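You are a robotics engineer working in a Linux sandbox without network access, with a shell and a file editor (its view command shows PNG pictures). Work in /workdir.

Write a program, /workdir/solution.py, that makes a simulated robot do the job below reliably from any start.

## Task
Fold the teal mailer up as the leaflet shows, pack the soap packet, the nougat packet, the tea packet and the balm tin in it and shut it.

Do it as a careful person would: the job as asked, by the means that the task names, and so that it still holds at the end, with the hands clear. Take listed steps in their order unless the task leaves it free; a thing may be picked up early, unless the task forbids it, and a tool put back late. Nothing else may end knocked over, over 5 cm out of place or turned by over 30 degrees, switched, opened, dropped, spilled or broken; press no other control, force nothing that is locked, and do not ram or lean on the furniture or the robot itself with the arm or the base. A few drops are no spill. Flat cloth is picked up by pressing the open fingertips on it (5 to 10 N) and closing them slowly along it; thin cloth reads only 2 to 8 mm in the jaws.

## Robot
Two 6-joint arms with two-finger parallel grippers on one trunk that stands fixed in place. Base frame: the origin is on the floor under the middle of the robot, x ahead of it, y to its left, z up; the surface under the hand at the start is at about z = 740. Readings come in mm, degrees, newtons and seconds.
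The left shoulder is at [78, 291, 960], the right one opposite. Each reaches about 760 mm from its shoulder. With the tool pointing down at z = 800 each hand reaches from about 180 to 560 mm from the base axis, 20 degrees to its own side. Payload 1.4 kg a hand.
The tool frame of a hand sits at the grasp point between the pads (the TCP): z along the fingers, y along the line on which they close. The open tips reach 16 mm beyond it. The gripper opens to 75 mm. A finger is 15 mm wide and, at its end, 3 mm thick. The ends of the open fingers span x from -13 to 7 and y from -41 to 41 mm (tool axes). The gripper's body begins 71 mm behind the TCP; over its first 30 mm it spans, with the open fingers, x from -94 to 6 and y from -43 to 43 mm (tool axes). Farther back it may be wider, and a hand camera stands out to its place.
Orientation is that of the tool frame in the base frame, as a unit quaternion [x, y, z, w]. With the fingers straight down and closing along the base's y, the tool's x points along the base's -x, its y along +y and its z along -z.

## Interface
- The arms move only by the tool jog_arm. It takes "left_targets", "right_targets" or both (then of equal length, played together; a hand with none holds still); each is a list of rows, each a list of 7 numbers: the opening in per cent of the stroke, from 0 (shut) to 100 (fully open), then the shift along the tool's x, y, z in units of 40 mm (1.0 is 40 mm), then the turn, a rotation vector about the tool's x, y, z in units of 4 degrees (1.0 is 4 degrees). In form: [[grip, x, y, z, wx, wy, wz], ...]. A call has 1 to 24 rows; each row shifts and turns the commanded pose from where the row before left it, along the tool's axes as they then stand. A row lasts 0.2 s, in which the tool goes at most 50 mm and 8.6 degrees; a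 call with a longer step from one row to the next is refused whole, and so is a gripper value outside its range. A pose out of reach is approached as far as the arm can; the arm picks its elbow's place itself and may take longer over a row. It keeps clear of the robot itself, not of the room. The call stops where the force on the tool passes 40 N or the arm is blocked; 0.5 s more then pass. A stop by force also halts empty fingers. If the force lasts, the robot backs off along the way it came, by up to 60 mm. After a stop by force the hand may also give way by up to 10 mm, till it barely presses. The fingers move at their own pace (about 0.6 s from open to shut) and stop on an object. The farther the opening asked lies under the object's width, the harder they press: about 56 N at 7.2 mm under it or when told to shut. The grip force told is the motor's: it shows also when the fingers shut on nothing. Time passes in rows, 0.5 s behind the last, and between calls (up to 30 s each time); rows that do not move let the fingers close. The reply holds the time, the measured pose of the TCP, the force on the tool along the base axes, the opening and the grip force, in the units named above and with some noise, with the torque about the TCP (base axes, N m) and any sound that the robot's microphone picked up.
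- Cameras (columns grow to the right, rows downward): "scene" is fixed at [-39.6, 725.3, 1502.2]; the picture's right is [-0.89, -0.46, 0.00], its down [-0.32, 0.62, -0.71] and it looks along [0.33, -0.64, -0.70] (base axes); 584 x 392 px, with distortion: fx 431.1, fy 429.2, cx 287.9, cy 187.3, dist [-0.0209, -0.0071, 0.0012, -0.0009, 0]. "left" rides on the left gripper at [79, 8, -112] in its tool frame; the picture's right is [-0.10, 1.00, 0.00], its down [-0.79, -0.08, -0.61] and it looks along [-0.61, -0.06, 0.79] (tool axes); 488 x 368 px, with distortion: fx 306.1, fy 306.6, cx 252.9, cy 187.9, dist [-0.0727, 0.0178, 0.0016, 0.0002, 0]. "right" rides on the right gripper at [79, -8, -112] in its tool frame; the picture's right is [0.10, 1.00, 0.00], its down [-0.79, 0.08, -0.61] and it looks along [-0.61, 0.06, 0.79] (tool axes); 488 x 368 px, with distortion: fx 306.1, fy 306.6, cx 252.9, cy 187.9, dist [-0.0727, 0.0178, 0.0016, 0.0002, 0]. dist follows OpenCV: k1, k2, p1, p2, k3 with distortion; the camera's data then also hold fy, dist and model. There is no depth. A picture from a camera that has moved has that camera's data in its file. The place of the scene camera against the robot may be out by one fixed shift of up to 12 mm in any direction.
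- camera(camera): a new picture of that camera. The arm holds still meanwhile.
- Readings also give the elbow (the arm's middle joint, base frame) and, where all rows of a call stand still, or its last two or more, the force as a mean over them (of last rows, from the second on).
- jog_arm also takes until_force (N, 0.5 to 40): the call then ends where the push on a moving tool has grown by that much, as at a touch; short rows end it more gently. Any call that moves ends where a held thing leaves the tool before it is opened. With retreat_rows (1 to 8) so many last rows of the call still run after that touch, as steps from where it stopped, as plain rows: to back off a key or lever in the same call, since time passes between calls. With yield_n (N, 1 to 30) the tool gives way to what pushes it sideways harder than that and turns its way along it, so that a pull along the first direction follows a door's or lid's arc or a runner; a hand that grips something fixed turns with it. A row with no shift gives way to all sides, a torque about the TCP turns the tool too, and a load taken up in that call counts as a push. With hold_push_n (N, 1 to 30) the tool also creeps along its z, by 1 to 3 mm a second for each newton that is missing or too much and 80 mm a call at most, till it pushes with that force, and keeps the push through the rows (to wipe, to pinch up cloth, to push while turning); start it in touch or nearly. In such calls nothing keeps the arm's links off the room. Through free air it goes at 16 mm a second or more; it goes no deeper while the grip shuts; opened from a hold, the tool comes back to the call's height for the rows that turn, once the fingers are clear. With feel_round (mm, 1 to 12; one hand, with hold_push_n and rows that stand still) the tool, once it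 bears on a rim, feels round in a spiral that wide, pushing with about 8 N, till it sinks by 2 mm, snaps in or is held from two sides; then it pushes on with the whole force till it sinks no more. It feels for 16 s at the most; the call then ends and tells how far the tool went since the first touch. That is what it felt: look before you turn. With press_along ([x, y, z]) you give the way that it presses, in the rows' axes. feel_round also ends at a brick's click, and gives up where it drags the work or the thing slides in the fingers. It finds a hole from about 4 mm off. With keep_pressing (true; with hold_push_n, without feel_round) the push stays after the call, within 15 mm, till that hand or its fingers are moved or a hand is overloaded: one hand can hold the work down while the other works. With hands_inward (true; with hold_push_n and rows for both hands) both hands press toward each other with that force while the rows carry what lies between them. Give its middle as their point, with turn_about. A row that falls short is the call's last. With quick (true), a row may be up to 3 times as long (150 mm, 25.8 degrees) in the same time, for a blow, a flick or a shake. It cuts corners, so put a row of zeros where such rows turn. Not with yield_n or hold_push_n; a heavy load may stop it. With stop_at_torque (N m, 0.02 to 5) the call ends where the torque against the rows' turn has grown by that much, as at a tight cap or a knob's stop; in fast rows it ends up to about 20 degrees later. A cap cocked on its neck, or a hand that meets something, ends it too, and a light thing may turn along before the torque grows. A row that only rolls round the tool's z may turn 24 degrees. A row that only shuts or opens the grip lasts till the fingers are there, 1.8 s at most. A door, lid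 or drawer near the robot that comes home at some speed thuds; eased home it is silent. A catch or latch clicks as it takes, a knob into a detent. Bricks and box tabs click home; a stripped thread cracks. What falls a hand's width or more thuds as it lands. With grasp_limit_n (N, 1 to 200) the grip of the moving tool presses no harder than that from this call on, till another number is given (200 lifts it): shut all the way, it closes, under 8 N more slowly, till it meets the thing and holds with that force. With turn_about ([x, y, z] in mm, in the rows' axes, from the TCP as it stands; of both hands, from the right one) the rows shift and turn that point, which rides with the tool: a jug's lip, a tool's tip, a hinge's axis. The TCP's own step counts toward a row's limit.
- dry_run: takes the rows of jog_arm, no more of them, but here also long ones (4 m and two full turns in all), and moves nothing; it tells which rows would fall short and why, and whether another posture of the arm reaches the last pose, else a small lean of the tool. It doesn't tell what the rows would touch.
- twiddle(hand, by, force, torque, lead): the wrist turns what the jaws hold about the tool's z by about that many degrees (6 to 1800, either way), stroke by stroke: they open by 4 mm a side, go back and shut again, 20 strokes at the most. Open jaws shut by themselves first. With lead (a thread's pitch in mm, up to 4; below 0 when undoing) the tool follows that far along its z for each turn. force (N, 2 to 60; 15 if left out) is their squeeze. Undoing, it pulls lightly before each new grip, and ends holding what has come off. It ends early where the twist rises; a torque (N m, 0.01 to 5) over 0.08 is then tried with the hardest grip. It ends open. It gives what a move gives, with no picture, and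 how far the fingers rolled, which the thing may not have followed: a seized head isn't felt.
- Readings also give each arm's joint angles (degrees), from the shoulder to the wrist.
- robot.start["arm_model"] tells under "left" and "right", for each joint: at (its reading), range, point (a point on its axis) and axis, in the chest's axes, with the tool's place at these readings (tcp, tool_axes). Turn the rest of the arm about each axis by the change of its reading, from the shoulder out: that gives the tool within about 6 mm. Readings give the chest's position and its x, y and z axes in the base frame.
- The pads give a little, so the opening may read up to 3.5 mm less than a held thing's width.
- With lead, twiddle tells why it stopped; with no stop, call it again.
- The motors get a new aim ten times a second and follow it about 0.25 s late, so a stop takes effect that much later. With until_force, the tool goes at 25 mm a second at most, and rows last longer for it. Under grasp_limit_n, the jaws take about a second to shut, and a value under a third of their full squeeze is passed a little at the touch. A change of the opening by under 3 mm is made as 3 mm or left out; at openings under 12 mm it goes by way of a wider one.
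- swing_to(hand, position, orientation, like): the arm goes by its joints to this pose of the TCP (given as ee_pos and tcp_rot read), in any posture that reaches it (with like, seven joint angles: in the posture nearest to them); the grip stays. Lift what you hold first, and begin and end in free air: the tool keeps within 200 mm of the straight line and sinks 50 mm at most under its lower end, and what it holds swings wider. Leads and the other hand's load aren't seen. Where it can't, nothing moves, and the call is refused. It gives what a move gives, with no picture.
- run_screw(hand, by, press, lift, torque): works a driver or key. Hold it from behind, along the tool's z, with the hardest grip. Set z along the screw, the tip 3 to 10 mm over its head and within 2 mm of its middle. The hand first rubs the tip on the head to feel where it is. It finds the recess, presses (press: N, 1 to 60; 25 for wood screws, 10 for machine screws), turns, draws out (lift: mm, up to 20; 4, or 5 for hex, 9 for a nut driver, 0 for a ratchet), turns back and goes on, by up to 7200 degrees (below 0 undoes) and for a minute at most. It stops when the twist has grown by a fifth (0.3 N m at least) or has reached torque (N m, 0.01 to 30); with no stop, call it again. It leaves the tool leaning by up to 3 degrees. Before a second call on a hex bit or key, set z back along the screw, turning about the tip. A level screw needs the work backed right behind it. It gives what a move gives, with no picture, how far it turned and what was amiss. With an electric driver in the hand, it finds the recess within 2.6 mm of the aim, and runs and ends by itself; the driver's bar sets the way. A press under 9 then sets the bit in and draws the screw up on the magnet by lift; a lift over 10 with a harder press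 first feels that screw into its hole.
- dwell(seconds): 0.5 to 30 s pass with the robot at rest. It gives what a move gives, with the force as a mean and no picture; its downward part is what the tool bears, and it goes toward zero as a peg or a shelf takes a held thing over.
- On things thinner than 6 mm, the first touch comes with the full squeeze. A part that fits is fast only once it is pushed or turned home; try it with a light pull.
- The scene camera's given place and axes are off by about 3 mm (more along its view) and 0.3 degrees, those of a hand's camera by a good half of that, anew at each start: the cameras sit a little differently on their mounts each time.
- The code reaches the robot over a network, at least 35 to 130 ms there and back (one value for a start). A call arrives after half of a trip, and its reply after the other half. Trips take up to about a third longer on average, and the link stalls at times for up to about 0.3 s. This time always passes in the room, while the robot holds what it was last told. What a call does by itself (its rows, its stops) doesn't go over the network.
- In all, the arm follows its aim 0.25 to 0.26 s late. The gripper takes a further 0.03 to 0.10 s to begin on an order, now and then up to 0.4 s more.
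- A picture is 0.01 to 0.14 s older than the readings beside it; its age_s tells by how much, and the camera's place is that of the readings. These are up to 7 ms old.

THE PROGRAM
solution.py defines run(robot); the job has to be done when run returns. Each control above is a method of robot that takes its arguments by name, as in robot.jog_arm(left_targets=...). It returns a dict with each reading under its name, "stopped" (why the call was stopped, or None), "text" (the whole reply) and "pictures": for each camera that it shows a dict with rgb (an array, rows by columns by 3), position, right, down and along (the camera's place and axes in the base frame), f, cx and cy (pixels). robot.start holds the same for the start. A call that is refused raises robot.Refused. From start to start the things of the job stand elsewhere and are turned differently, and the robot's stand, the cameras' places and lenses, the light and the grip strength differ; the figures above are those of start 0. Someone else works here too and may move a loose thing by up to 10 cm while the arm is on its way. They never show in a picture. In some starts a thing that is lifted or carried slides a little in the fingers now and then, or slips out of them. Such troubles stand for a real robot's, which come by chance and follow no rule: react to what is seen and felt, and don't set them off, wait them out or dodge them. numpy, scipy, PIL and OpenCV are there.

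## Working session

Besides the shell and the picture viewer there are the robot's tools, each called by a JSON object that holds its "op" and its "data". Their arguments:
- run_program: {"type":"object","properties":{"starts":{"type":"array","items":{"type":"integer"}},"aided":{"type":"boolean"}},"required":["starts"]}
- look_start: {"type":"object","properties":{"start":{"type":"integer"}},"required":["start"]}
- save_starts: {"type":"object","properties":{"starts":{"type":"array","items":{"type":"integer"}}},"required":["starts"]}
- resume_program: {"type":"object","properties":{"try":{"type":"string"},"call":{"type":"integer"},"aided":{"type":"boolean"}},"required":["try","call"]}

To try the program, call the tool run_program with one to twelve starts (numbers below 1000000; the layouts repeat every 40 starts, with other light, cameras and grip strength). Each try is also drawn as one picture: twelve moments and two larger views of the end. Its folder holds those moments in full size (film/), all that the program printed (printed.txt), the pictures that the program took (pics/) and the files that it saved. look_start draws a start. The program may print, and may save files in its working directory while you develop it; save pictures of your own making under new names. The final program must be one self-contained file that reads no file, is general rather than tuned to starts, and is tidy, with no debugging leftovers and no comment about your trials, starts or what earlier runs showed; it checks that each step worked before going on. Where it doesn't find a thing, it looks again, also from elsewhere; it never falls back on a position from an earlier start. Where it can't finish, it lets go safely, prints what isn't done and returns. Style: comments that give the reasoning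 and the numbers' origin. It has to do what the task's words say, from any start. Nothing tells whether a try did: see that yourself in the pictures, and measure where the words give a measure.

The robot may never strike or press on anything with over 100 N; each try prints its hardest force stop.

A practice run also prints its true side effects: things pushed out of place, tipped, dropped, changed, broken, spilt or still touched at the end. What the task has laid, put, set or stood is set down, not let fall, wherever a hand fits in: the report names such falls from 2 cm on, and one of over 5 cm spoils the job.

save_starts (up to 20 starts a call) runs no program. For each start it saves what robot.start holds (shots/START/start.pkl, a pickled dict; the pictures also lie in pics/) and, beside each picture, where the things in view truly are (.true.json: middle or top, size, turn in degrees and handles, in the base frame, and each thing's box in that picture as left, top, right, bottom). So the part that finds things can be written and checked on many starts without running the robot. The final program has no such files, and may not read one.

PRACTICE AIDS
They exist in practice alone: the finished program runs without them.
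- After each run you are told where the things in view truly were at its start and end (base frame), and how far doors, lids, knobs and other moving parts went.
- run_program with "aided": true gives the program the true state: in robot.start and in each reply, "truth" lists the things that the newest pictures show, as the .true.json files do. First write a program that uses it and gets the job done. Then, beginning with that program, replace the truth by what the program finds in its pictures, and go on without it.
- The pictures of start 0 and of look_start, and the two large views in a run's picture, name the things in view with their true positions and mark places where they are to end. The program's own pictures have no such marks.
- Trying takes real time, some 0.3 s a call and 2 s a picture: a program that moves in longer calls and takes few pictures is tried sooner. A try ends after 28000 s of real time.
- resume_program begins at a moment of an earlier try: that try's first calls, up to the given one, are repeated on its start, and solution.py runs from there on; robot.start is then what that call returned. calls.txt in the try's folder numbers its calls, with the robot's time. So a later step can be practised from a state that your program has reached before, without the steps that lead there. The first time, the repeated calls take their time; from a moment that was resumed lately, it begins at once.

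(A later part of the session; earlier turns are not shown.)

{"op": "run_program", "data": {"starts": [53,55,54,59,48,56,45,49], "aided": true}}

```text
start 53: the program ran to its end; ended at 1492 s after 905 calls; force stops 0; side effects: none; picture: runs/115_start53/film.png
truly, at the start (base frame, mm): teal mailer middle [409.0, -154.0, 741.0], turned 32.0 degrees; soap packet middle [369.0, 302.0, 751.0], turned 11.0 degrees; teal mailer inside top [407.0, -150.0, 743.0], turned 32.0 degrees; nougat packet middle [492.0, 212.0, 750.0], turned 119.0 degrees; tea packet middle [473.0, -366.0, 751.0], turned -78.0 degrees; balm tin middle [642.0, -396.0, 751.0], turned -76.0 degrees; teal mailer tuck flap middle [276.0, 58.0, 741.0], turned to -0.0 degrees (shut 90.0, open 0.0); teal mailer lid middle [319.0, -10.0, 741.0], turned to -0.0 degrees (shut 90.0, open 0.0); teal mailer left lid wing middle [227.0, -67.0, 741.0], turned to 0.0 degrees (shut 90.0, open 0.0); teal mailer right lid wing middle [410.0, 48.0, 741.0], turned to 0.0 degrees (shut 90.0, open 0.0); teal mailer back wall middle [363.0, -81.0, 741.0], turned to -0.0 degrees (shut 90.0, open 0.0); teal mailer left back ear middle [263.0, -146.0, 741.0], turned to 0.0 degrees (shut 90.0, open 0.0); teal mailer right back ear middle [465.0, -19.0, 741.0], turned to 0.0 degrees (shut 90.0, open 0.0); teal mailer left outer wall middle [301.0, -222.0, 741.0], turned to -0.0 degrees (shut 90.0, open 0.0); teal mailer right outer wall middle [517.0, -86.0, 741.0], turned to -0.0 degrees (shut 90.0, open 0.0); teal mailer left wall top middle [274.0, -239.0, 741.0], turned to 0.0 degrees (shut 90.0, open 0.0)
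truly, at the end (base frame, mm): teal mailer middle [461.0, -6.0, 741.0], turned -90.0 degrees; soap packet middle [379.0, 469.0, 751.0], turned -61.0 degrees; teal mailer inside top [465.0, -6.0, 743.0], turned -90.0 degrees; tea packet middle [509.0, -465.0, 751.0], turned -110.0 degrees; balm tin middle [398.0, -470.0, 751.0], turned -75.0 degrees; teal mailer right inner wall middle [461.0, -114.0, 802.0], turned to 72.0 degrees (shut 90.0, open 0.0); teal mailer left inner wall middle [460.0, 167.0, 794.0], turned to 22.3 degrees (shut 90.0, open 0.0); teal mailer right wall top middle [461.0, -141.0, 790.0], turned to 38.9 degrees (shut 90.0, open 0.0); teal mailer right lid wing middle [530.0, -115.0, 855.0], turned to 0.1 degrees (shut 90.0, open 0.0); teal mailer right front ear middle [424.0, -106.0, 773.0], turned to 79.9 degrees (shut 90.0, open 0.0); teal mailer left front ear middle [424.0, 93.0, 773.0], turned to 79.0 degrees (shut 90.0, open 0.0); teal mailer left lid wing middle [529.0, 102.0, 855.0], turned to 0.2 degrees (shut 90.0, open 0.0); teal mailer left wall top middle [460.0, 146.0, 770.0], turned to 1.1 degrees (shut 90.0, open 0.0); teal mailer tuck flap middle [532.0, -6.0, 934.0], turned to 13.1 degrees (shut 90.0, open 0.0); teal mailer right outer wall middle [461.0, -123.0, 764.0], turned to 51.3 degrees (shut 90.0, open 0.0); teal mailer left outer wall middle [460.0, 118.0, 755.0], turned to 27.7 degrees (shut 90.0, open 0.0)
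truly, parts that move: teal mailer tuck flap turns from 90 (shut) to 0 (open) degrees: -0 at the start, -0 to 70.4 on the way, 13.1 at the end; teal mailer lid turns from 90 (shut) to 0 (open) degrees: -0 at the start, -0 to 8.6 on the way, 0.9 at the end; teal mailer left lid wing turns from 90 (shut) to 0 (open) degrees: 0 at the start, 0 to 0.2 on the way, 0.2 at the end; teal mailer right lid wing turns from 90 (shut) to 0 (open) degrees: 0 at the start, 0 to 0.1 on the way, 0.1 at the end; teal mailer back wall turns from 90 (shut) to 0 (open) degrees: -0 at the start, -0 to 142.1 on the way, 83.3 at the end; teal mailer left back ear turns from 90 (shut) to 0 (open) degrees: 0 at the start, -5.3 to 132 on the way, 74.6 at the end; teal mailer right back ear turns from 90 (shut) to 0 (open) degrees: 0 at the start, -16.4 to 127.1 on the way, 81.4 at the end; teal mailer left outer wall turns from 90 (shut) to 0 (open) degrees: -0 at the start, -0.1 to 79.4 on the way, 27.7 at the end

start 55: the program ran to its end; ended at 1293 s after 811 calls; force stops 2, the hardest at 59 N; side effects: none; picture: runs/115_start55/film.png
truly, at the start (base frame, mm): teal mailer middle [333.0, -41.0, 741.0], turned -85.0 degrees; soap packet middle [413.0, 387.0, 751.0], turned -46.0 degrees; teal mailer inside top [337.0, -41.0, 743.0], turned -85.0 degrees; nougat packet middle [245.0, 243.0, 750.0], turned 126.0 degrees; tea packet middle [601.0, -251.0, 751.0], turned -11.0 degrees; balm tin middle [394.0, -432.0, 751.0], turned 116.0 degrees; teal mailer left front ear middle [239.0, 71.0, 741.0], turned to -0.0 degrees (shut 90.0, open 0.0); teal mailer left outer wall middle [322.0, 86.0, 741.0], turned to -0.0 degrees (shut 90.0, open 0.0); teal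 mailer right outer wall middle [345.0, -168.0, 741.0], turned to -0.0 degrees (shut 90.0, open 0.0); teal mailer right front ear middle [260.0, -168.0, 741.0], turned to -0.0 degrees (shut 90.0, open 0.0); teal mailer left wall top middle [319.0, 118.0, 741.0], turned to 0.0 degrees (shut 90.0, open 0.0); teal mailer right wall top middle [348.0, -200.0, 741.0], turned to 0.0 degrees (shut 90.0, open 0.0); teal mailer left inner wall middle [316.0, 150.0, 741.0], turned to 0.0 degrees (shut 90.0, open 0.0); teal mailer front wall middle [248.0, -49.0, 741.0], turned to 0.0 degrees (shut 90.0, open 0.0); teal mailer right inner wall middle [350.0, -232.0, 741.0], turned to 0.0 degrees (shut 90.0, open 0.0); teal mailer right back ear middle [428.0, -153.0, 741.0], turned to 0.0 degrees (shut 90.0, open 0.0)
truly, at the end (base frame, mm): teal mailer middle [456.0, 7.0, 741.0], turned -94.0 degrees; soap packet middle [377.0, 462.0, 751.0], turned -61.0 degrees; teal mailer inside top [460.0, 7.0, 743.0], turned -94.0 degrees; nougat packet middle [482.0, 466.0, 750.0], turned -158.0 degrees; tea packet middle [502.0, -468.0, 751.0], turned 69.0 degrees; balm tin middle [394.0, -432.0, 751.0], turned 116.0 degrees; teal mailer right inner wall middle [448.0, -101.0, 803.0], turned to 72.7 degrees (shut 90.0, open 0.0); teal mailer left inner wall middle [468.0, 176.0, 799.0], turned to 22.6 degrees (shut 90.0, open 0.0); teal mailer right wall top middle [446.0, -127.0, 790.0], turned to 36.7 degrees (shut 90.0, open 0.0); teal mailer left front ear middle [428.0, 108.0, 771.0], turned to 80.2 degrees (shut 90.0, open 0.0); teal mailer right front ear middle [414.0, -89.0, 771.0], turned to 82.4 degrees (shut 90.0, open 0.0); teal mailer right lid wing middle [523.0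, -106.0, 854.0], turned to 0.1 degrees (shut 90.0, open 0.0); teal mailer left wall top middle [466.0, 157.0, 774.0], turned to 1.4 degrees (shut 90.0, open 0.0); teal mailer left lid wing middle [538.0, 110.0, 854.0], turned to 0.1 degrees (shut 90.0, open 0.0); teal mailer right outer wall middle [448.0, -109.0, 764.0], turned to 51.2 degrees (shut 90.0, open 0.0); teal mailer left outer wall middle [464.0, 130.0, 757.0], turned to 31.4 degrees (shut 90.0, open 0.0)
truly, parts that move: teal mailer left front ear turns from 90 (shut) to 0 (open) degrees: -0 at the start, -17.9 to 138 on the way, 80.2 at the end; teal mailer left outer wall turns from 90 (shut) to 0 (open) degrees: -0 at the start, -0.1 to 81.1 on the way, 31.4 at the end; teal mailer right outer wall turns from 90 (shut) to 0 (open) degrees: -0 at the start, -0.1 to 90.5 on the way, 51.2 at the end; teal mailer right front ear turns from 90 (shut) to 0 (open) degrees: -0 at the start, -17.9 to 133.1 on the way, 82.4 at the end; teal mailer left wall top turns from 90 (shut) to 0 (open) degrees: 0 at the start, 0 to 8.3 on the way, 1.4 at the end; teal mailer right wall top turns from 90 (shut) to 0 (open) degrees: 0 at the start, 0 to 74.8 on the way, 36.7 at the end; teal mailer left inner wall turns from 90 (shut) to 0 (open) degrees: 0 at the start, 0 to 49.5 on the way, 22.6 at the end; teal mailer front wall turns from 90 (shut) to 0 (open) degrees: 0 at the start, 0 to 142.7 on the way, 84.7 at the end

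start 54: the program ran to its end; ended at 1286 s after 817 calls; force stops 0; side effects: none; picture: runs/115_start54/film.png
truly, at the start (base frame, mm): teal mailer middle [533.0, 69.0, 741.0], turned 144.0 degrees; soap packet middle [468.0, 360.0, 751.0], turned 99.0 degrees; teal mailer inside top [530.0, 66.0, 743.0], turned 144.0 degrees; nougat packet middle [573.0, 332.0, 750.0], turned 177.0 degrees; tea packet middle [507.0, -373.0, 751.0], turned -122.0 degrees; balm tin middle [403.0, -327.0, 751.0], turned -47.0 degrees; teal mailer right inner wall middle [377.0, 181.0, 741.0], turned to 0.0 degrees (shut 90.0, open 0.0); teal mailer right wall top middle [403.0, 162.0, 741.0], turned to 0.0 degrees (shut 90.0, open 0.0); teal mailer right back ear middle [386.0, 71.0, 741.0], turned to 0.0 degrees (shut 90.0, open 0.0); teal mailer right outer wall middle [429.0, 144.0, 741.0], turned to -0.0 degrees (shut 90.0, open 0.0); teal mailer right lid wing middle [345.0, -6.0, 741.0], turned to 0.0 degrees (shut 90.0, open 0.0); teal mailer tuck flap middle [387.0, -134.0, 741.0], turned to -0.0 degrees (shut 90.0, open 0.0); teal mailer right front ear middle [485.0, 207.0, 741.0], turned to -0.0 degrees (shut 90.0, open 0.0); teal mailer lid middle [434.0, -68.0, 741.0], turned to -0.0 degrees (shut 90.0, open 0.0); teal mailer back wall middle [483.0, 0.0, 741.0], turned to -0.0 degrees (shut 90.0, open 0.0); teal mailer front wall middle [583.0, 138.0, 741.0], turned to 0.0 degrees (shut 90.0, open 0.0)
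truly, at the end (base frame, mm): teal mailer middle [455.0, -11.0, 741.0], turned -91.0 degrees; soap packet middle [388.0, 472.0, 751.0], turned 118.0 degrees; teal mailer inside top [459.0, -11.0, 743.0], turned -91.0 degrees; tea packet middle [400.0, -463.0, 751.0], turned -117.0 degrees; balm tin middle [518.0, -464.0, 751.0], turned -38.0 degrees; teal mailer right inner wall middle [453.0, -118.0, 802.0], turned to 73.0 degrees (shut 90.0, open 0.0); teal mailer right wall top middle [452.0, -145.0, 790.0], turned to 37.6 degrees (shut 90.0, open 0.0); teal mailer left inner wall middle [459.0, 165.0, 791.0], turned to 19.6 degrees (shut 90.0, open 0.0); teal mailer right front ear middle [418.0, -108.0, 772.0], turned to 82.2 degrees (shut 90.0, open 0.0); teal mailer right lid wing middle [529.0, -121.0, 854.0], turned to 0.0 degrees (shut 90.0, open 0.0); teal mailer left front ear middle [422.0, 91.0, 771.0], turned to 77.0 degrees (shut 90.0, open 0.0); teal mailer left wall top middle [459.0, 143.0, 769.0], turned to 0.1 degrees (shut 90.0, open 0.0); teal mailer right outer wall middle [452.0, -127.0, 764.0], turned to 51.4 degrees (shut 90.0, open 0.0); teal mailer left lid wing middle [534.0, 96.0, 854.0], turned to 0.1 degrees (shut 90.0, open 0.0); teal mailer tuck flap middle [540.0, -13.0, 932.0], turned to 11.9 degrees (shut 90.0, open 0.0); teal mailer left outer wall middle [458.0, 114.0, 755.0], turned to 26.7 degrees (shut 90.0, open 0.0)
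truly, parts that move: teal mailer right inner wall turns from 90 (shut) to 0 (open) degrees: 0 at the start, 0 to 123.6 on the way, 73 at the end; teal mailer right wall top turns from 90 (shut) to 0 (open) degrees: 0 at the start, 0 to 77 on the way, 37.6 at the end; teal mailer right back ear turns from 90 (shut) to 0 (open) degrees: 0 at the start, -1.1 to 127.6 on the way, 78.4 at the end; teal mailer right outer wall turns from 90 (shut) to 0 (open) degrees: -0 at the start, -0.5 to 90.5 on the way, 51.4 at the end; teal mailer right lid wing turns from 90 (shut) to 0 (open) degrees: 0 at the start, 0 to 0 on the way, 0 at the end; teal mailer tuck flap turns from 90 (shut) to 0 (open) degrees: -0 at the start, -0 to 48.3 on the way, 11.9 at the end; teal mailer right front ear turns from 90 (shut) to 0 (open) degrees: -0 at the start, -14.8 to 134.7 on the way, 82.2 at the end; teal mailer lid turns from 90 (shut) to 0 (open) degrees: -0 at the start, -0.2 to 14.1 on the way, 0.8 at the end

start 59: the program ran to its end; ended at 1218 s after 766 calls; force stops 0; side effects: none; picture: runs/115_start59/film.png
truly, at the start (base frame, mm): teal mailer middle [573.0, -69.0, 741.0], turned 95.0 degrees; soap packet middle [393.0, 291.0, 751.0], turned 3.0 degrees; teal mailer inside top [569.0, -69.0, 743.0], turned 95.0 degrees; nougat packet middle [435.0, 185.0, 750.0], turned 169.0 degrees; tea packet middle [505.0, -401.0, 751.0], turned -179.0 degrees; balm tin middle [421.0, -288.0, 751.0], turned 8.0 degrees; teal mailer left lid wing middle [412.0, -191.0, 741.0], turned to 0.0 degrees (shut 90.0, open 0.0); teal mailer tuck flap middle [324.0, -90.0, 741.0], turned to -0.0 degrees (shut 90.0, open 0.0); teal mailer lid middle [404.0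, -84.0, 741.0], turned to -0.0 degrees (shut 90.0, open 0.0); teal mailer left back ear middle [499.0, -196.0, 741.0], turned to 0.0 degrees (shut 90.0, open 0.0); teal mailer back wall middle [487.0, -76.0, 741.0], turned to -0.0 degrees (shut 90.0, open 0.0); teal mailer right lid wing middle [393.0, 24.0, 741.0], turned to 0.0 degrees (shut 90.0, open 0.0); teal mailer left outer wall middle [583.0, -196.0, 741.0], turned to -0.0 degrees (shut 90.0, open 0.0); teal mailer left wall top middle [586.0, -228.0, 741.0], turned to 0.0 degrees (shut 90.0, open 0.0); teal mailer left inner wall middle [589.0, -260.0, 741.0], turned to 0.0 degrees (shut 90.0, open 0.0); teal mailer right back ear middle [478.0, 43.0, 741.0], turned to 0.0 degrees (shut 90.0, open 0.0)
truly, at the end (base frame, mm): teal mailer middle [451.0, 10.0, 741.0], turned -89.0 degrees; soap packet middle [367.0, 468.0, 751.0], turned -60.0 degrees; teal mailer inside top [455.0, 10.0, 743.0], turned -89.0 degrees; tea packet middle [394.0, -457.0, 751.0], turned -117.0 degrees; balm tin middle [511.0, -456.0, 751.0], turned 17.0 degrees; teal mailer right inner wall middle [453.0, -100.0, 801.0], turned to 72.1 degrees (shut 90.0, open 0.0); teal mailer right wall top middle [454.0, -127.0, 788.0], turned to 41.1 degrees (shut 90.0, open 0.0); teal mailer right front ear middle [419.0, -89.0, 771.0], turned to 82.4 degrees (shut 90.0, open 0.0); teal mailer left inner wall middle [447.0, 184.0, 792.0], turned to 22.4 degrees (shut 90.0, open 0.0); teal mailer right lid wing middle [535.0, -97.0, 853.0], turned to 0.1 degrees (shut 90.0, open 0.0); teal mailer right outer wall middle [453.0, -108.0, 763.0], turned to 48.4 degrees (shut 90.0, open 0.0); teal mailer left lid wing middle [530.0, 120.0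, 853.0], turned to 0.0 degrees (shut 90.0, open 0.0); teal mailer left front ear middle [414.0, 108.0, 771.0], turned to 79.9 degrees (shut 90.0, open 0.0); teal mailer left wall top middle [447.0, 163.0, 769.0], turned to 0.9 degrees (shut 90.0, open 0.0); teal mailer right back ear middle [492.0, -90.0, 774.0], turned to 77.3 degrees (shut 90.0, open 0.0); teal mailer tuck flap middle [545.0, 12.0, 931.0], turned to 10.6 degrees (shut 90.0, open 0.0)
truly, parts that move: teal mailer left lid wing turns from 90 (shut) to 0 (open) degrees: 0 at the start, 0 to 0 on the way, 0 at the end; teal mailer tuck flap turns from 90 (shut) to 0 (open) degrees: -0 at the start, -0 to 48.6 on the way, 10.6 at the end; teal mailer lid turns from 90 (shut) to 0 (open) degrees: -0 at the start, -0.2 to 12.9 on the way, 0.3 at the end; teal mailer left back ear turns from 90 (shut) to 0 (open) degrees: 0 at the start, -1.3 to 125.4 on the way, 72.2 at the end; teal mailer back wall turns from 90 (shut) to 0 (open) degrees: -0 at the start, -0.1 to 135.2 on the way, 77 at the end; teal mailer right lid wing turns from 90 (shut) to 0 (open) degrees: 0 at the start, 0 to 0.1 on the way, 0.1 at the end; teal mailer left outer wall turns from 90 (shut) to 0 (open) degrees: -0 at the start, -0.1 to 79.4 on the way, 26.4 at the end; teal mailer left wall top turns from 90 (shut) to 0 (open) degrees: 0 at the start, -0.1 to 8.3 on the way, 0.9 at the end

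start 48: the program ran to its end; ended at 1191 s after 754 calls; force stops 0; side effects: none; picture: runs/115_start48/film.png
truly, at the start (base frame, mm): teal mailer middle [376.0, -87.0, 741.0], turned -10.0 degrees; soap packet middle [225.0, 265.0, 751.0], turned -72.0 degrees; teal mailer inside top [376.0, -83.0, 743.0], turned -10.0 degrees; nougat packet middle [215.0, 170.0, 750.0], turned 69.0 degrees; tea packet middle [242.0, -246.0, 751.0], turned 179.0 degrees; balm tin middle [375.0, -298.0, 751.0], turned 119.0 degrees; teal mailer left lid wing middle [299.0, 100.0, 741.0], turned to 0.0 degrees (shut 90.0, open 0.0); teal mailer front wall middle [361.0, -171.0, 741.0], turned to 0.0 degrees (shut 90.0, open 0.0); teal mailer lid middle [405.0, 80.0, 741.0], turned to -0.0 degrees (shut 90.0, open 0.0); teal mailer left back ear middle [273.0, 17.0, 741.0], turned to 0.0 degrees (shut 90.0, open 0.0); teal mailer left front ear middle [243.0, -148.0, 741.0], turned to -0.0 degrees (shut 90.0, open 0.0); teal mailer tuck flap middle [419.0, 159.0, 741.0], turned to -0.0 degrees (shut 90.0, open 0.0); teal mailer back wall middle [391.0, -2.0, 741.0], turned to -0.0 degrees (shut 90.0, open 0.0); teal mailer right front ear middle [479.0, -190.0, 741.0], turned to -0.0 degrees (shut 90.0, open 0.0); teal mailer left outer wall middle [250.0, -64.0, 741.0], turned to -0.0 degrees (shut 90.0, open 0.0); teal mailer left wall top middle [218.0, -59.0, 741.0], turned to 0.0 degrees (shut 90.0, open 0.0)
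truly, at the end (base frame, mm): teal mailer middle [441.0, -15.0, 741.0], turned -90.0 degrees; soap packet middle [372.0, 465.0, 751.0], turned -61.0 degrees; teal mailer inside top [445.0, -15.0, 743.0], turned -90.0 degrees; tea packet middle [477.0, -464.0, 751.0], turned -112.0 degrees; teal mailer right inner wall middle [442.0, -195.0, 785.0], turned to 16.8 degrees (shut 90.0, open 0.0); teal mailer left inner wall middle [440.0, 167.0, 781.0], turned to 18.8 degrees (shut 90.0, open 0.0); teal mailer right lid wing middle [510.0, -123.0, 855.0], turned to 0.2 degrees (shut 90.0, open 0.0); teal mailer right front ear middle [407.0, -114.0, 772.0], turned to 80.1 degrees (shut 90.0, open 0.0); teal mailer left lid wing middle [509.0, 94.0, 855.0], turned to 0.2 degrees (shut 90.0, open 0.0); teal mailer left front ear middle [404.0, 90.0, 771.0], turned to 65.0 degrees (shut 90.0, open 0.0); teal mailer right wall top middle [442.0, -170.0, 766.0], turned to -1.4 degrees (shut 90.0, open 0.0); teal mailer tuck flap middle [512.0, -14.0, 934.0], turned to 10.6 degrees (shut 90.0, open 0.0); teal mailer left wall top middle [440.0, 141.0, 762.0], turned to -0.5 degrees (shut 90.0, open 0.0); teal mailer right outer wall middle [442.0, -140.0, 753.0], turned to 23.6 degrees (shut 90.0, open 0.0); teal mailer left outer wall middle [441.0, 111.0, 751.0], turned to 19.9 degrees (shut 90.0, open 0.0); teal mailer front wall middle [382.0, -15.0, 770.0], turned to 83.7 degrees (shut 90.0, open 0.0)
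truly, parts that move: teal mailer left lid wing turns from 90 (shut) to 0 (open) degrees: 0 at the start, 0 to 0.2 on the way, 0.2 at the end; teal mailer front wall turns from 90 (shut) to 0 (open) degrees: 0 at the start, 0 to 141.7 on the way, 83.7 at the end; teal mailer lid turns from 90 (shut) to 0 (open) degrees: -0 at the start, -0.1 to 9.1 on the way, 1.1 at the end; teal mailer left back ear turns from 90 (shut) to 0 (open) degrees: 0 at the start, -0.8 to 129.2 on the way, 68.4 at the end; teal mailer left front ear turns from 90 (shut) to 0 (open) degrees: -0 at the start, -14.4 to 138 on the way, 65 at the end; teal mailer tuck flap turns from 90 (shut) to 0 (open) degrees: -0 at the start, -0 to 48.3 on the way, 10.6 at the end; teal mailer back wall turns from 90 (shut) to 0 (open) degrees: -0 at the start, -0 to 141.7 on the way, 83.6 at the end; teal mailer right front ear turns from 90 (shut) to 0 (open) degrees: -0 at the start, -14.4 to 139.4 on the way, 80.1 at the end

start 56: the program ran to its end; ended at 1599 s after 1007 calls; force stops 0; side effects: none; picture: runs/115_start56/film.png
truly, at the start (base frame, mm): teal mailer middle [542.0, 43.0, 741.0], turned 123.0 degrees; soap packet middle [366.0, 336.0, 751.0], turned -91.0 degrees; teal mailer inside top [538.0, 41.0, 743.0], turned 123.0 degrees; nougat packet middle [264.0, 162.0, 750.0], turned 93.0 degrees; tea packet middle [431.0, -315.0, 751.0], turned 120.0 degrees; balm tin middle [330.0, -321.0, 751.0], turned 61.0 degrees; teal mailer tuck flap middle [333.0, -94.0, 741.0], turned to -0.0 degrees (shut 90.0, open 0.0); teal mailer right lid wing middle [340.0, 40.0, 741.0], turned to 0.0 degrees (shut 90.0, open 0.0); teal mailer right back ear middle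 [406.0, 97.0, 741.0], turned to 0.0 degrees (shut 90.0, open 0.0); teal mailer lid middle [400.0, -50.0, 741.0], turned to -0.0 degrees (shut 90.0, open 0.0); teal mailer left lid wing middle [459.0, -141.0, 741.0], turned to 0.0 degrees (shut 90.0, open 0.0); teal mailer right wall top middle [454.0, 177.0, 741.0], turned to 0.0 degrees (shut 90.0, open 0.0); teal mailer right inner wall middle [437.0, 204.0, 741.0], turned to 0.0 degrees (shut 90.0, open 0.0); teal mailer right outer wall middle [472.0, 150.0, 741.0], turned to -0.0 degrees (shut 90.0, open 0.0); teal mailer back wall middle [470.0, -4.0, 741.0], turned to -0.0 degrees (shut 90.0, open 0.0); teal mailer left back ear middle [537.0, -103.0, 741.0], turned to 0.0 degrees (shut 90.0, open 0.0)
truly, at the end (base frame, mm): teal mailer middle [463.0, 10.0, 741.0], turned -96.0 degrees; soap packet middle [380.0, 472.0, 751.0], turned -61.0 degrees; teal mailer inside top [467.0, 9.0, 743.0], turned -96.0 degrees; nougat packet middle [489.0, 471.0, 750.0], turned -158.0 degrees; tea packet middle [489.0, -464.0, 751.0], turned 69.0 degrees; balm tin middle [384.0, -463.0, 751.0], turned 62.0 degrees; teal mailer right inner wall middle [451.0, -98.0, 806.0], turned to 71.3 degrees (shut 90.0, open 0.0); teal mailer right wall top middle [449.0, -124.0, 791.0], turned to 32.6 degrees (shut 90.0, open 0.0); teal mailer right front ear middle [417.0, -84.0, 772.0], turned to 81.5 degrees (shut 90.0, open 0.0); teal mailer right lid wing middle [526.0, -106.0, 854.0], turned to 1.0 degrees (shut 90.0, open 0.0); teal mailer left front ear middle [437.0, 121.0, 772.0], turned to 59.5 degrees (shut 90.0, open 0.0); teal mailer right outer wall middle [450.0, -106.0, 765.0], turned to 52.3 degrees (shut 90.0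, open 0.0); teal mailer left inner wall middle [484.0, 195.0, 768.0], turned to 18.1 degrees (shut 90.0, open 0.0); teal mailer left lid wing middle [551.0, 109.0, 854.0], turned to -0.5 degrees (shut 90.0, open 0.0); teal mailer right back ear middle [489.0, -93.0, 773.0], turned to 79.1 degrees (shut 90.0, open 0.0); teal mailer left wall top middle [480.0, 168.0, 753.0], turned to 0.3 degrees (shut 90.0, open 0.0)
truly, parts that move: teal mailer tuck flap turns from 90 (shut) to 0 (open) degrees: -0 at the start, -0 to 48.5 on the way, 10.9 at the end; teal mailer right lid wing turns from 90 (shut) to 0 (open) degrees: 0 at the start, 0 to 1.3 on the way, 1 at the end; teal mailer right back ear turns from 90 (shut) to 0 (open) degrees: 0 at the start, -4.5 to 129.2 on the way, 79.1 at the end; teal mailer lid turns from 90 (shut) to 0 (open) degrees: -0 at the start, -0 to 12.8 on the way, 0.8 at the end; teal mailer left lid wing turns from 90 (shut) to 0 (open) degrees: 0 at the start, -0.6 to 0.1 on the way, -0.5 at the end; teal mailer right wall top turns from 90 (shut) to 0 (open) degrees: 0 at the start, 0 to 64.4 on the way, 32.6 at the end; teal mailer right inner wall turns from 90 (shut) to 0 (open) degrees: 0 at the start, -0.4 to 121 on the way, 71.3 at the end; teal mailer right outer wall turns from 90 (shut) to 0 (open) degrees: -0 at the start, -0.1 to 92.2 on the way, 52.3 at the end

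start 45: the program ran to its end; ended at 860 s after 588 calls; force stops 0; side effects: none; picture: runs/115_start45/film.png
truly, at the start (base frame, mm): teal mailer middle [451.0, 113.0, 741.0], turned -127.0 degrees; soap packet middle [363.0, 427.0, 751.0], turned 158.0 degrees; teal mailer inside top [454.0, 110.0, 743.0], turned -127.0 degrees; nougat packet middle [375.0, 316.0, 750.0], turned -169.0 degrees; tea packet middle [433.0, -187.0, 751.0], turned -136.0 degrees; balm tin middle [568.0, -321.0, 751.0], turned 52.0 degrees; teal mailer front wall middle [383.0, 164.0, 741.0], turned to 0.0 degrees (shut 90.0, open 0.0); teal mailer right front ear middle [312.0, 68.0, 741.0], turned to -0.0 degrees (shut 90.0, open 0.0); teal mailer left front ear middle [456.0, 259.0, 741.0], turned to -0.0 degrees (shut 90.0, open 0.0); teal mailer right outer wall middle [374.0, 11.0, 741.0], turned to -0.0 degrees (shut 90.0, open 0.0); teal mailer right wall top middle [355.0, -15.0, 741.0], turned to 0.0 degrees (shut 90.0, open 0.0); teal mailer right inner wall middle [335.0, -40.0, 741.0], turned to 0.0 degrees (shut 90.0, open 0.0); teal mailer left outer wall middle [528.0, 214.0, 741.0], turned to -0.0 degrees (shut 90.0, open 0.0); teal mailer back wall middle [519.0, 61.0, 741.0], turned to -0.0 degrees (shut 90.0, open 0.0); teal mailer left wall top middle [547.0, 240.0, 741.0], turned to 0.0 degrees (shut 90.0, open 0.0); teal mailer right back ear middle [446.0, -34.0, 741.0], turned to 0.0 degrees (shut 90.0, open 0.0)
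truly, at the end (base frame, mm): teal mailer middle [451.0, 113.0, 741.0], turned -127.0 degrees; soap packet middle [363.0, 427.0, 751.0], turned 158.0 degrees; teal mailer inside top [454.0, 110.0, 743.0], turned -127.0 degrees; nougat packet middle [471.0, 461.0, 750.0], turned -157.0 degrees; tea packet middle [399.0, -172.0, 762.0], turned -121.0 degrees; teal mailer right back ear middle [446.0, -34.0, 741.0], turned to 0.0 degrees (shut 90.0, open 0.0); teal mailer right inner wall middle [335.0, -40.0, 741.0], turned to 0.0 degrees (shut 90.0, open 0.0); teal mailer right lid wing middle [522.0, -76.0, 741.0], turned to 0.0 degrees (shut 90.0, open 0.0); teal mailer right wall top middle [355.0, -15.0, 741.0], turned to 0.0 degrees (shut 90.0, open 0.0); teal mailer right outer wall middle [374.0, 11.0, 741.0], turned to -0.0 degrees (shut 90.0, open 0.0); teal mailer right front ear middle [312.0, 68.0, 741.0], turned to -0.0 degrees (shut 90.0, open 0.0); teal mailer back wall middle [519.0, 61.0, 741.0], turned to -0.0 degrees (shut 90.0, open 0.0); teal mailer lid middle [586.0, 11.0, 741.0], turned to -0.0 degrees (shut 90.0, open 0.0); teal mailer left front ear middle [456.0, 259.0, 741.0], turned to -0.0 degrees (shut 90.0, open 0.0); teal mailer front wall middle [383.0, 164.0, 741.0], turned to 0.0 degrees (shut 90.0, open 0.0); teal mailer tuck flap middle [650.0, -38.0, 741.0], turned to -0.0 degrees (shut 90.0, open 0.0)
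truly, parts that move: teal mailer front wall turns from 90 (shut) to 0 (open) degrees: 0 at the start, 0 to 0 on the way, 0 at the end; teal mailer right front ear turns from 90 (shut) to 0 (open) degrees: -0 at the start, -0 to -0 on the way, -0 at the end; teal mailer left front ear turns from 90 (shut) to 0 (open) degrees: -0 at the start, -0 to -0 on the way, -0 at the end; teal mailer right outer wall turns from 90 (shut) to 0 (open) degrees: -0 at the start, -0 to -0 on the way, -0 at the end; teal mailer right wall top turns from 90 (shut) to 0 (open) degrees: 0 at the start, 0 to 0 on the way, 0 at the end; teal mailer right inner wall turns from 90 (shut) to 0 (open) degrees: 0 at the start, 0 to 0 on the way, 0 at the end; teal mailer left outer wall turns from 90 (shut) to 0 (open) degrees: -0 at the start, -0 to -0 on the way, -0 at the end; teal mailer back wall turns from 90 (shut) to 0 (open) degrees: -0 at the start, -0 to -0 on the way, -0 at the end

start 49: the program ran to its end; ended at 1151 s after 692 calls; force stops 0; side effects: none; picture: runs/115_start49/film.png
truly, at the start (base frame, mm): teal mailer middle [437.0, -33.0, 741.0], turned 172.0 degrees; soap packet middle [334.0, 243.0, 751.0], turned -110.0 degrees; teal mailer inside top [436.0, -37.0, 743.0], turned 172.0 degrees; nougat packet middle [239.0, 145.0, 750.0], turned 124.0 degrees; tea packet middle [340.0, -400.0, 751.0], turned 10.0 degrees; balm tin middle [507.0, -381.0, 751.0], turned 95.0 degrees; teal mailer right front ear middle [331.0, 68.0, 741.0], turned to -0.0 degrees (shut 90.0, open 0.0); teal mailer right lid wing middle [305.0, -186.0, 741.0], turned to 0.0 degrees (shut 90.0, open 0.0); teal mailer right inner wall middle [247.0,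 -5.0, 741.0], turned to 0.0 degrees (shut 90.0, open 0.0); teal mailer right wall top middle [279.0, -10.0, 741.0], turned to 0.0 degrees (shut 90.0, open 0.0); teal mailer right outer wall middle [311.0, -14.0, 741.0], turned to -0.0 degrees (shut 90.0, open 0.0); teal mailer lid middle [412.0, -201.0, 741.0], turned to -0.0 degrees (shut 90.0, open 0.0); teal mailer tuck flap middle [400.0, -280.0, 741.0], turned to -0.0 degrees (shut 90.0, open 0.0); teal mailer right back ear middle [306.0, -99.0, 741.0], turned to 0.0 degrees (shut 90.0, open 0.0); teal mailer back wall middle [424.0, -118.0, 741.0], turned to -0.0 degrees (shut 90.0, open 0.0); teal mailer front wall middle [449.0, 51.0, 741.0], turned to 0.0 degrees (shut 90.0, open 0.0)
truly, at the end (base frame, mm): teal mailer middle [457.0, -2.0, 741.0], turned -91.0 degrees; soap packet middle [371.0, 472.0, 751.0], turned -61.0 degrees; teal mailer inside top [461.0, -2.0, 743.0], turned -91.0 degrees; nougat packet middle [477.0, 477.0, 750.0], turned -157.0 degrees; tea packet middle [390.0, -458.0, 751.0], turned 63.0 degrees; balm tin middle [494.0, -459.0, 751.0], turned 103.0 degrees; teal mailer right lid wing middle [513.0, -111.0, 855.0], turned to 0.0 degrees (shut 90.0, open 0.0); teal mailer right wall top middle [455.0, -97.0, 799.0], turned to 91.0 degrees (shut 90.0, open 0.0); teal mailer left lid wing middle [518.0, 105.0, 855.0], turned to -0.2 degrees (shut 90.0, open 0.0); teal mailer left wall top middle [459.0, 93.0, 799.0], turned to 90.7 degrees (shut 90.0, open 0.0); teal mailer tuck flap middle [510.0, -3.0, 934.0], turned to 15.5 degrees (shut 90.0, open 0.0); teal mailer right outer wall middle [455.0, -100.0, 771.0], turned to 89.5 degrees (shut 90.0, open 0.0); teal mailer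 right inner wall middle [455.0, -93.0, 771.0], turned to 88.3 degrees (shut 90.0, open 0.0); teal mailer left outer wall middle [459.0, 97.0, 771.0], turned to 89.5 degrees (shut 90.0, open 0.0); teal mailer left inner wall middle [459.0, 90.0, 771.0], turned to 88.6 degrees (shut 90.0, open 0.0); teal mailer front wall middle [400.0, 0.0, 770.0], turned to 89.4 degrees (shut 90.0, open 0.0)
truly, parts that move: teal mailer right front ear turns from 90 (shut) to 0 (open) degrees: -0 at the start, -7.5 to 133.5 on the way, 89.5 at the end; teal mailer right lid wing turns from 90 (shut) to 0 (open) degrees: 0 at the start, 0 to 0.1 on the way, 0 at the end; teal mailer right inner wall turns from 90 (shut) to 0 (open) degrees: 0 at the start, 0 to 110 on the way, 88.3 at the end; teal mailer right wall top turns from 90 (shut) to 0 (open) degrees: 0 at the start, 0 to 92.2 on the way, 91 at the end; teal mailer right outer wall turns from 90 (shut) to 0 (open) degrees: -0 at the start, -0.1 to 90.4 on the way, 89.5 at the end; teal mailer lid turns from 90 (shut) to 0 (open) degrees: -0 at the start, -1 to 13.9 on the way, -0.8 at the end; teal mailer tuck flap turns from 90 (shut) to 0 (open) degrees: -0 at the start, -0.1 to 48 on the way, 15.5 at the end; teal mailer right back ear turns from 90 (shut) to 0 (open) degrees: 0 at the start, -4.2 to 128.4 on the way, 89.5 at the end
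```

```bash
cd /workdir; cp -r src bak/src_115; wc -l src/*.py; cat src/j_job.py
```

```text
   120 src/a_geom.py
   360 src/b_arm.py
   112 src/c_view.py
   133 src/d_blank.py
    91 src/e_model.py
   136 src/ea_table.py
   183 src/f_fold.py
   259 src/g_walls.py
   130 src/h_lid.py
   339 src/i_things.py
   165 src/ia_shove.py
   256 src/j_job.py
    27 src/k_run.py
  2311 total
# ------------------------------------------------------------------ the job

# Hand poses (x, y on the hand's own side, z, heading, lean, direction of the lean) that differ
# enough in every joint to tell the joints' offsets apart, each with the blank in view.
CALIBRATION = [(300, 120, 930, -30, -10, -30), (330, 0, 860, -100, 0, 0), (400, 60, 840, 20, 10, 0),
               (330, 60, 830, -70, 25, -90), (260, 0, 850, -40, 15, 90), (420, -40, 870, -50, 20, -40)]


class Job(Shover):

    fixed = ()      # the creases that can't move any more
    creased = ()    # the sides on which the wall's top has been creased

    def find_blank(self):
        rig = self.rig
        views = [View(data, name) for name, data in rig.reading["pictures"].items()]
        for _ in range(4):
            if len(views) == 3:
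                self.box, share = search_blank(views)
                note('blank', self.box[:2, 3], round(yaw_of(self.box)), round(share, 2))
                if share > 0.5:
                    return
            self.park(*HANDS)
            views = [rig.look(h) for h in HANDS] + [rig.picture("scene")]
        raise Trouble("the flat mailer isn't to be seen")

    def calibrate(self):
        """Learn where the hands truly are, with the flat blank as the target."""
        rig = self.rig
        for _ in range(3):
            self.find_blank()
            self.stow(*HANDS)
            middle, sightings = apply(self.box, (0, 55, 0)), []
            for hand in HANDS:
                side = rig.arms[hand].side
                for x, y, z, heading, lean, toward in CALIBRATION:
                    wish = np.array([x + np.clip(middle[0] - 388, -20, 50), max(y + 0.7 * middle[1] * side, -70), z])
                    spots = (pose((wish + share * ((340, 200, z) - wish)) * (1, side, 1),
                                  hand_down(heading * side, lean, toward * side)) for share in np.arange(0, 1, 0.15))
                    spot = next((s for s in spots if rig.ease(hand, [s]) > 1), None)
                    if spot is not None:
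                        rig.travel({hand: spot}, {hand: STROKE})
                        view = rig.look(hand)
                        fit = fit_camera(view, inv(self.box) @ view.place)
                        if fit:
                            sightings.append((view, *fit))
                self.stow(hand)
            counts = [sum(s[0].name == hand for s in sightings) for hand in HANDS]
            if min(counts) >= 4:
                self.box, misfit = calibrate(rig, sightings, self.box)
                note('calibrated', counts, round(misfit, 2), self.box[:2, 3], round(yaw_of(self.box), 1))
                if misfit < 1.5:
                    return
            note('again', counts)
        raise Trouble("the hand cameras' pictures of the mailer don't agree")

    def see(self, *doubtful, hoped=None):
        """Measure the mailer's pose and angles, from either side and from either front corner.
        Angles that are only hoped for have to explain the pictures better than those known."""
        rig, views = self.rig, []
        middle = apply(self.box, (0, 50 * cosd(min(self.angles["back"], 90)), 20))
        for x, y in ((np.clip(middle[0], 380, 440), 220), (300, 190)):
            try:
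                rig.travel({h: gaze((x, y * rig.arms[h].side, 1010), middle) for h in HANDS}, {h: STROKE for h in HANDS})
            except Trouble as trouble:
                note('TROUBLE see', trouble)
                self.withdraw()
            views += [rig.look(h) for h in HANDS]
        before = self.box, dict(self.angles)
        guesses = [self.angles] + ([{**self.angles, **hoped}] if hoped else [])
        fits = [fit_mailer(views, self.box, guess, doubtful, self.fixed) for guess in guesses]
        self.box, self.angles, _ = max(fits, key=lambda fit: np.prod(fit[2]))
        seen(self, views, before, doubtful, _[0])

    def fold(self, name, least, step, tries=4):
        """Repeat a step until a crease is seen to stay folded by so many degrees."""
        def attempt():
            step()
            self.angles[name] = max(self.angles[name], least + 8)
            self.misses += 1

        self.misses = 0
        self.persist(f"the {name} won't stay folded", attempt, lambda: self.angles[name] > least,
                     lambda: self.see(name), tries)

    def prise_up(self, name, step):
        """Repeat a prising until the flap has stayed between the fingers to the end of the roll, or is seen
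        to stand high enough for a finger to get under it. A try that slips gives the next a better hold."""
        kept = []

        def attempt():
            kept.append(step())
            self.angles[name] = max(self.angles[name], 22.0 if kept[-1] else 10.0)

        self.persist(f"the {name} flap won't lift off the table", attempt,
                     lambda: any(kept) or self.angles[name] > 21, lambda: self.see(name), tries=6)

    def lid_hand(self):
        """The hand on the side that the lid is on, or that the mailer has to be turned away from."""
        return LEFT if self.box[1, 1] > 0 else RIGHT

    def stand_back_wall(self):
        hand = self.lid_hand()
        if self.angles["back"] < 20:
            self.prise_up("front", lambda: self.prise_front(other(hand)))
            self.prise_up("tuck", lambda: self.prise_tuck(hand))
        self.fold("back", 72, lambda: self.back_wall(hand))

    def face_robot(self):
        """Have the mailer stand where every later step is in reach of its hand."""
        goal = flat_pose(np.clip(self.table.far - 125, 438, 445), 0, -90)

        def in_place():
            x, y, _ = self.box[:3, 3] - goal[:3, 3]
            return -10 < x < 13 and abs(y) < 20 and abs(yaw_of(self.box) + 90) < 4.5

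        def step():
            if self.angles["front"] > 60:
                hand = LEFT if self.box[1, 3] > 0 else RIGHT
                self.stow(other(hand))
                self.take_front(hand, shifted(goal, (-3, 0, 0)))
                self.let_go(hand)
            else:
                self.stow(other(self.lid_hand()))
                self.carry(self.lid_hand(), goal)

        self.persist("the mailer won't stand facing the robot", step, in_place, self.see)

    def stand_front_wall(self):
        for hand in HANDS:
            self.face_robot()
            self.prise_up(hand + " inner", lambda: self.prise_side(hand))
        self.face_robot()
        self.fold("front", 70, lambda: self.front_wall(LEFT))

    def fold_ears(self):
        for hand in HANDS:
            ears = {f"{hand} back ear": 1, f"{hand} front ear": -1}

            def step():
                self.face_robot()
                self.pin(other(hand))
                self.stand_by(hand, rolled_hand(52, 0, 160), 0)
                for name, end in ears.items():
                    if self.angles[name] < 60:
                        self.angles[name] = 78.0 if self.ear(hand, end) else 15.0
                self.stand_by(hand, rolled_hand(52, 0, 160), 0)
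                self.unpin(other(hand))

            self.persist(f"the {hand} ears won't stay folded", step, lambda: min(self.angles[name] for name in ears) >= 60,
                         lambda: self.see(*ears))

    def stand_outer_walls(self):
        for hand in (RIGHT, LEFT):
            def step():
                self.stand_by(hand, rolled_hand(54, 32), 0)
                self.pin(LEFT) if hand == RIGHT else self.pin_upright(RIGHT)
                self.outer_wall(hand)
                self.stand_by(hand, rolled_hand(54, 32), 0)
                self.unpin(LEFT) if hand == RIGHT else self.lift_off(RIGHT)

            self.face_robot()
            self.fold(hand + " outer", 30, step)

    def stand_left_wall_again(self):
        """Pressing on the left ears, while the right wall is locked, lays the left wall down."""
        self.face_robot()
        self.seat(RIGHT)
        self.free_outer(LEFT)
        self.stand_by(LEFT, rolled_hand(54, 32), 27)
        self.outer_wall(LEFT)
        self.stand_by(LEFT, rolled_hand(54, 32), 0)
        self.lift_off(RIGHT)

    def hold_square(self):
        """Stand both long walls up, one after the other, and keep them so by their left ears."""
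        self.hold_front(LEFT, 24 if MODE[0] == 'G' else 12)
        self.take_lid(RIGHT)
        self.leave_lid(RIGHT)
        self.angles.update(front=85.0, back=85.0)
        if MODE[0] == 'G':
            return self.stand_by(RIGHT, rolled_hand(40, 32), 36)
        self.let_go(LEFT)
        self.pin_upright(RIGHT)
        self.square(LEFT)
        self.lift_off(RIGHT)

    def lock_side_wall(self, hand):
        parts = [f"{hand} {part}" for part in ("outer", "top", "inner", "front ear", "back ear")] + ["front", "back"]

        def step():
            self.face_robot()
            if hand == RIGHT:
                self.hold_square()
            else:
                self.fold("left outer", 25, self.stand_left_wall_again)
                self.seat(RIGHT)
            if hand not in self.creased:
                self.crease_top(hand)
                self.creased += (hand,)
            self.inner_wall(hand)
            # These are the angles to which the wall springs back if its tabs don't hold.
            self.angles.update(zip(parts, (50.0, 40.0, 70.0)))
            for _ in range(5):
                if self.draw_tabs(hand):
                    break
            self.leave_wall(hand)
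            self.seat(hand)
            self.let_go(LEFT) if hand == RIGHT and MODE[0] == 'G' else self.lift_off(other(hand))
            self.lift_off(hand)

        self.persist(f"the {hand} side wall won't lock", step, lambda: self.angles[hand + " outer"] > 84,
                     lambda: self.see(other(hand) + " outer", hoped=dict.fromkeys(parts, 90.0)), tries=4)
        self.angles.update(dict.fromkeys(parts, 89.5))
        self.fixed = {*self.fixed, *parts}

    def lock_side_walls(self):
        self.lock_side_wall(RIGHT)
        self.lock_side_wall(LEFT)

    def pack_all(self):
        things = sorted(self.things, key=lambda t: list(SLOTS).index(t.name))
        packed = set()

        def step():
            for thing in things:
                if thing.name not in packed:
                    self.see()
                    self.pack(thing)

        def all_in():
            packed.clear()
            packed.update(self.look_inside())
            return len(packed) == len(things)

        self.persist("not all things are in the mailer", step, all_in, tries=6)

    def fold_wings(self):
        for hand in (RIGHT, LEFT):
            def step():
                self.hold_front(other(hand))
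                self.wing(hand)
                self.let_go(other(hand))

            self.face_robot()
            self.fold(hand + " wing", 84, step)

    def close_lid(self):
        def bend_tuck():
            self.hold_front(RIGHT)
            self.tuck(LEFT)
            self.let_go(RIGHT)

        self.face_robot()
        self.fold("tuck", 50, bend_tuck)
        self.fold("lid", 83, lambda: self.shut(LEFT))
```

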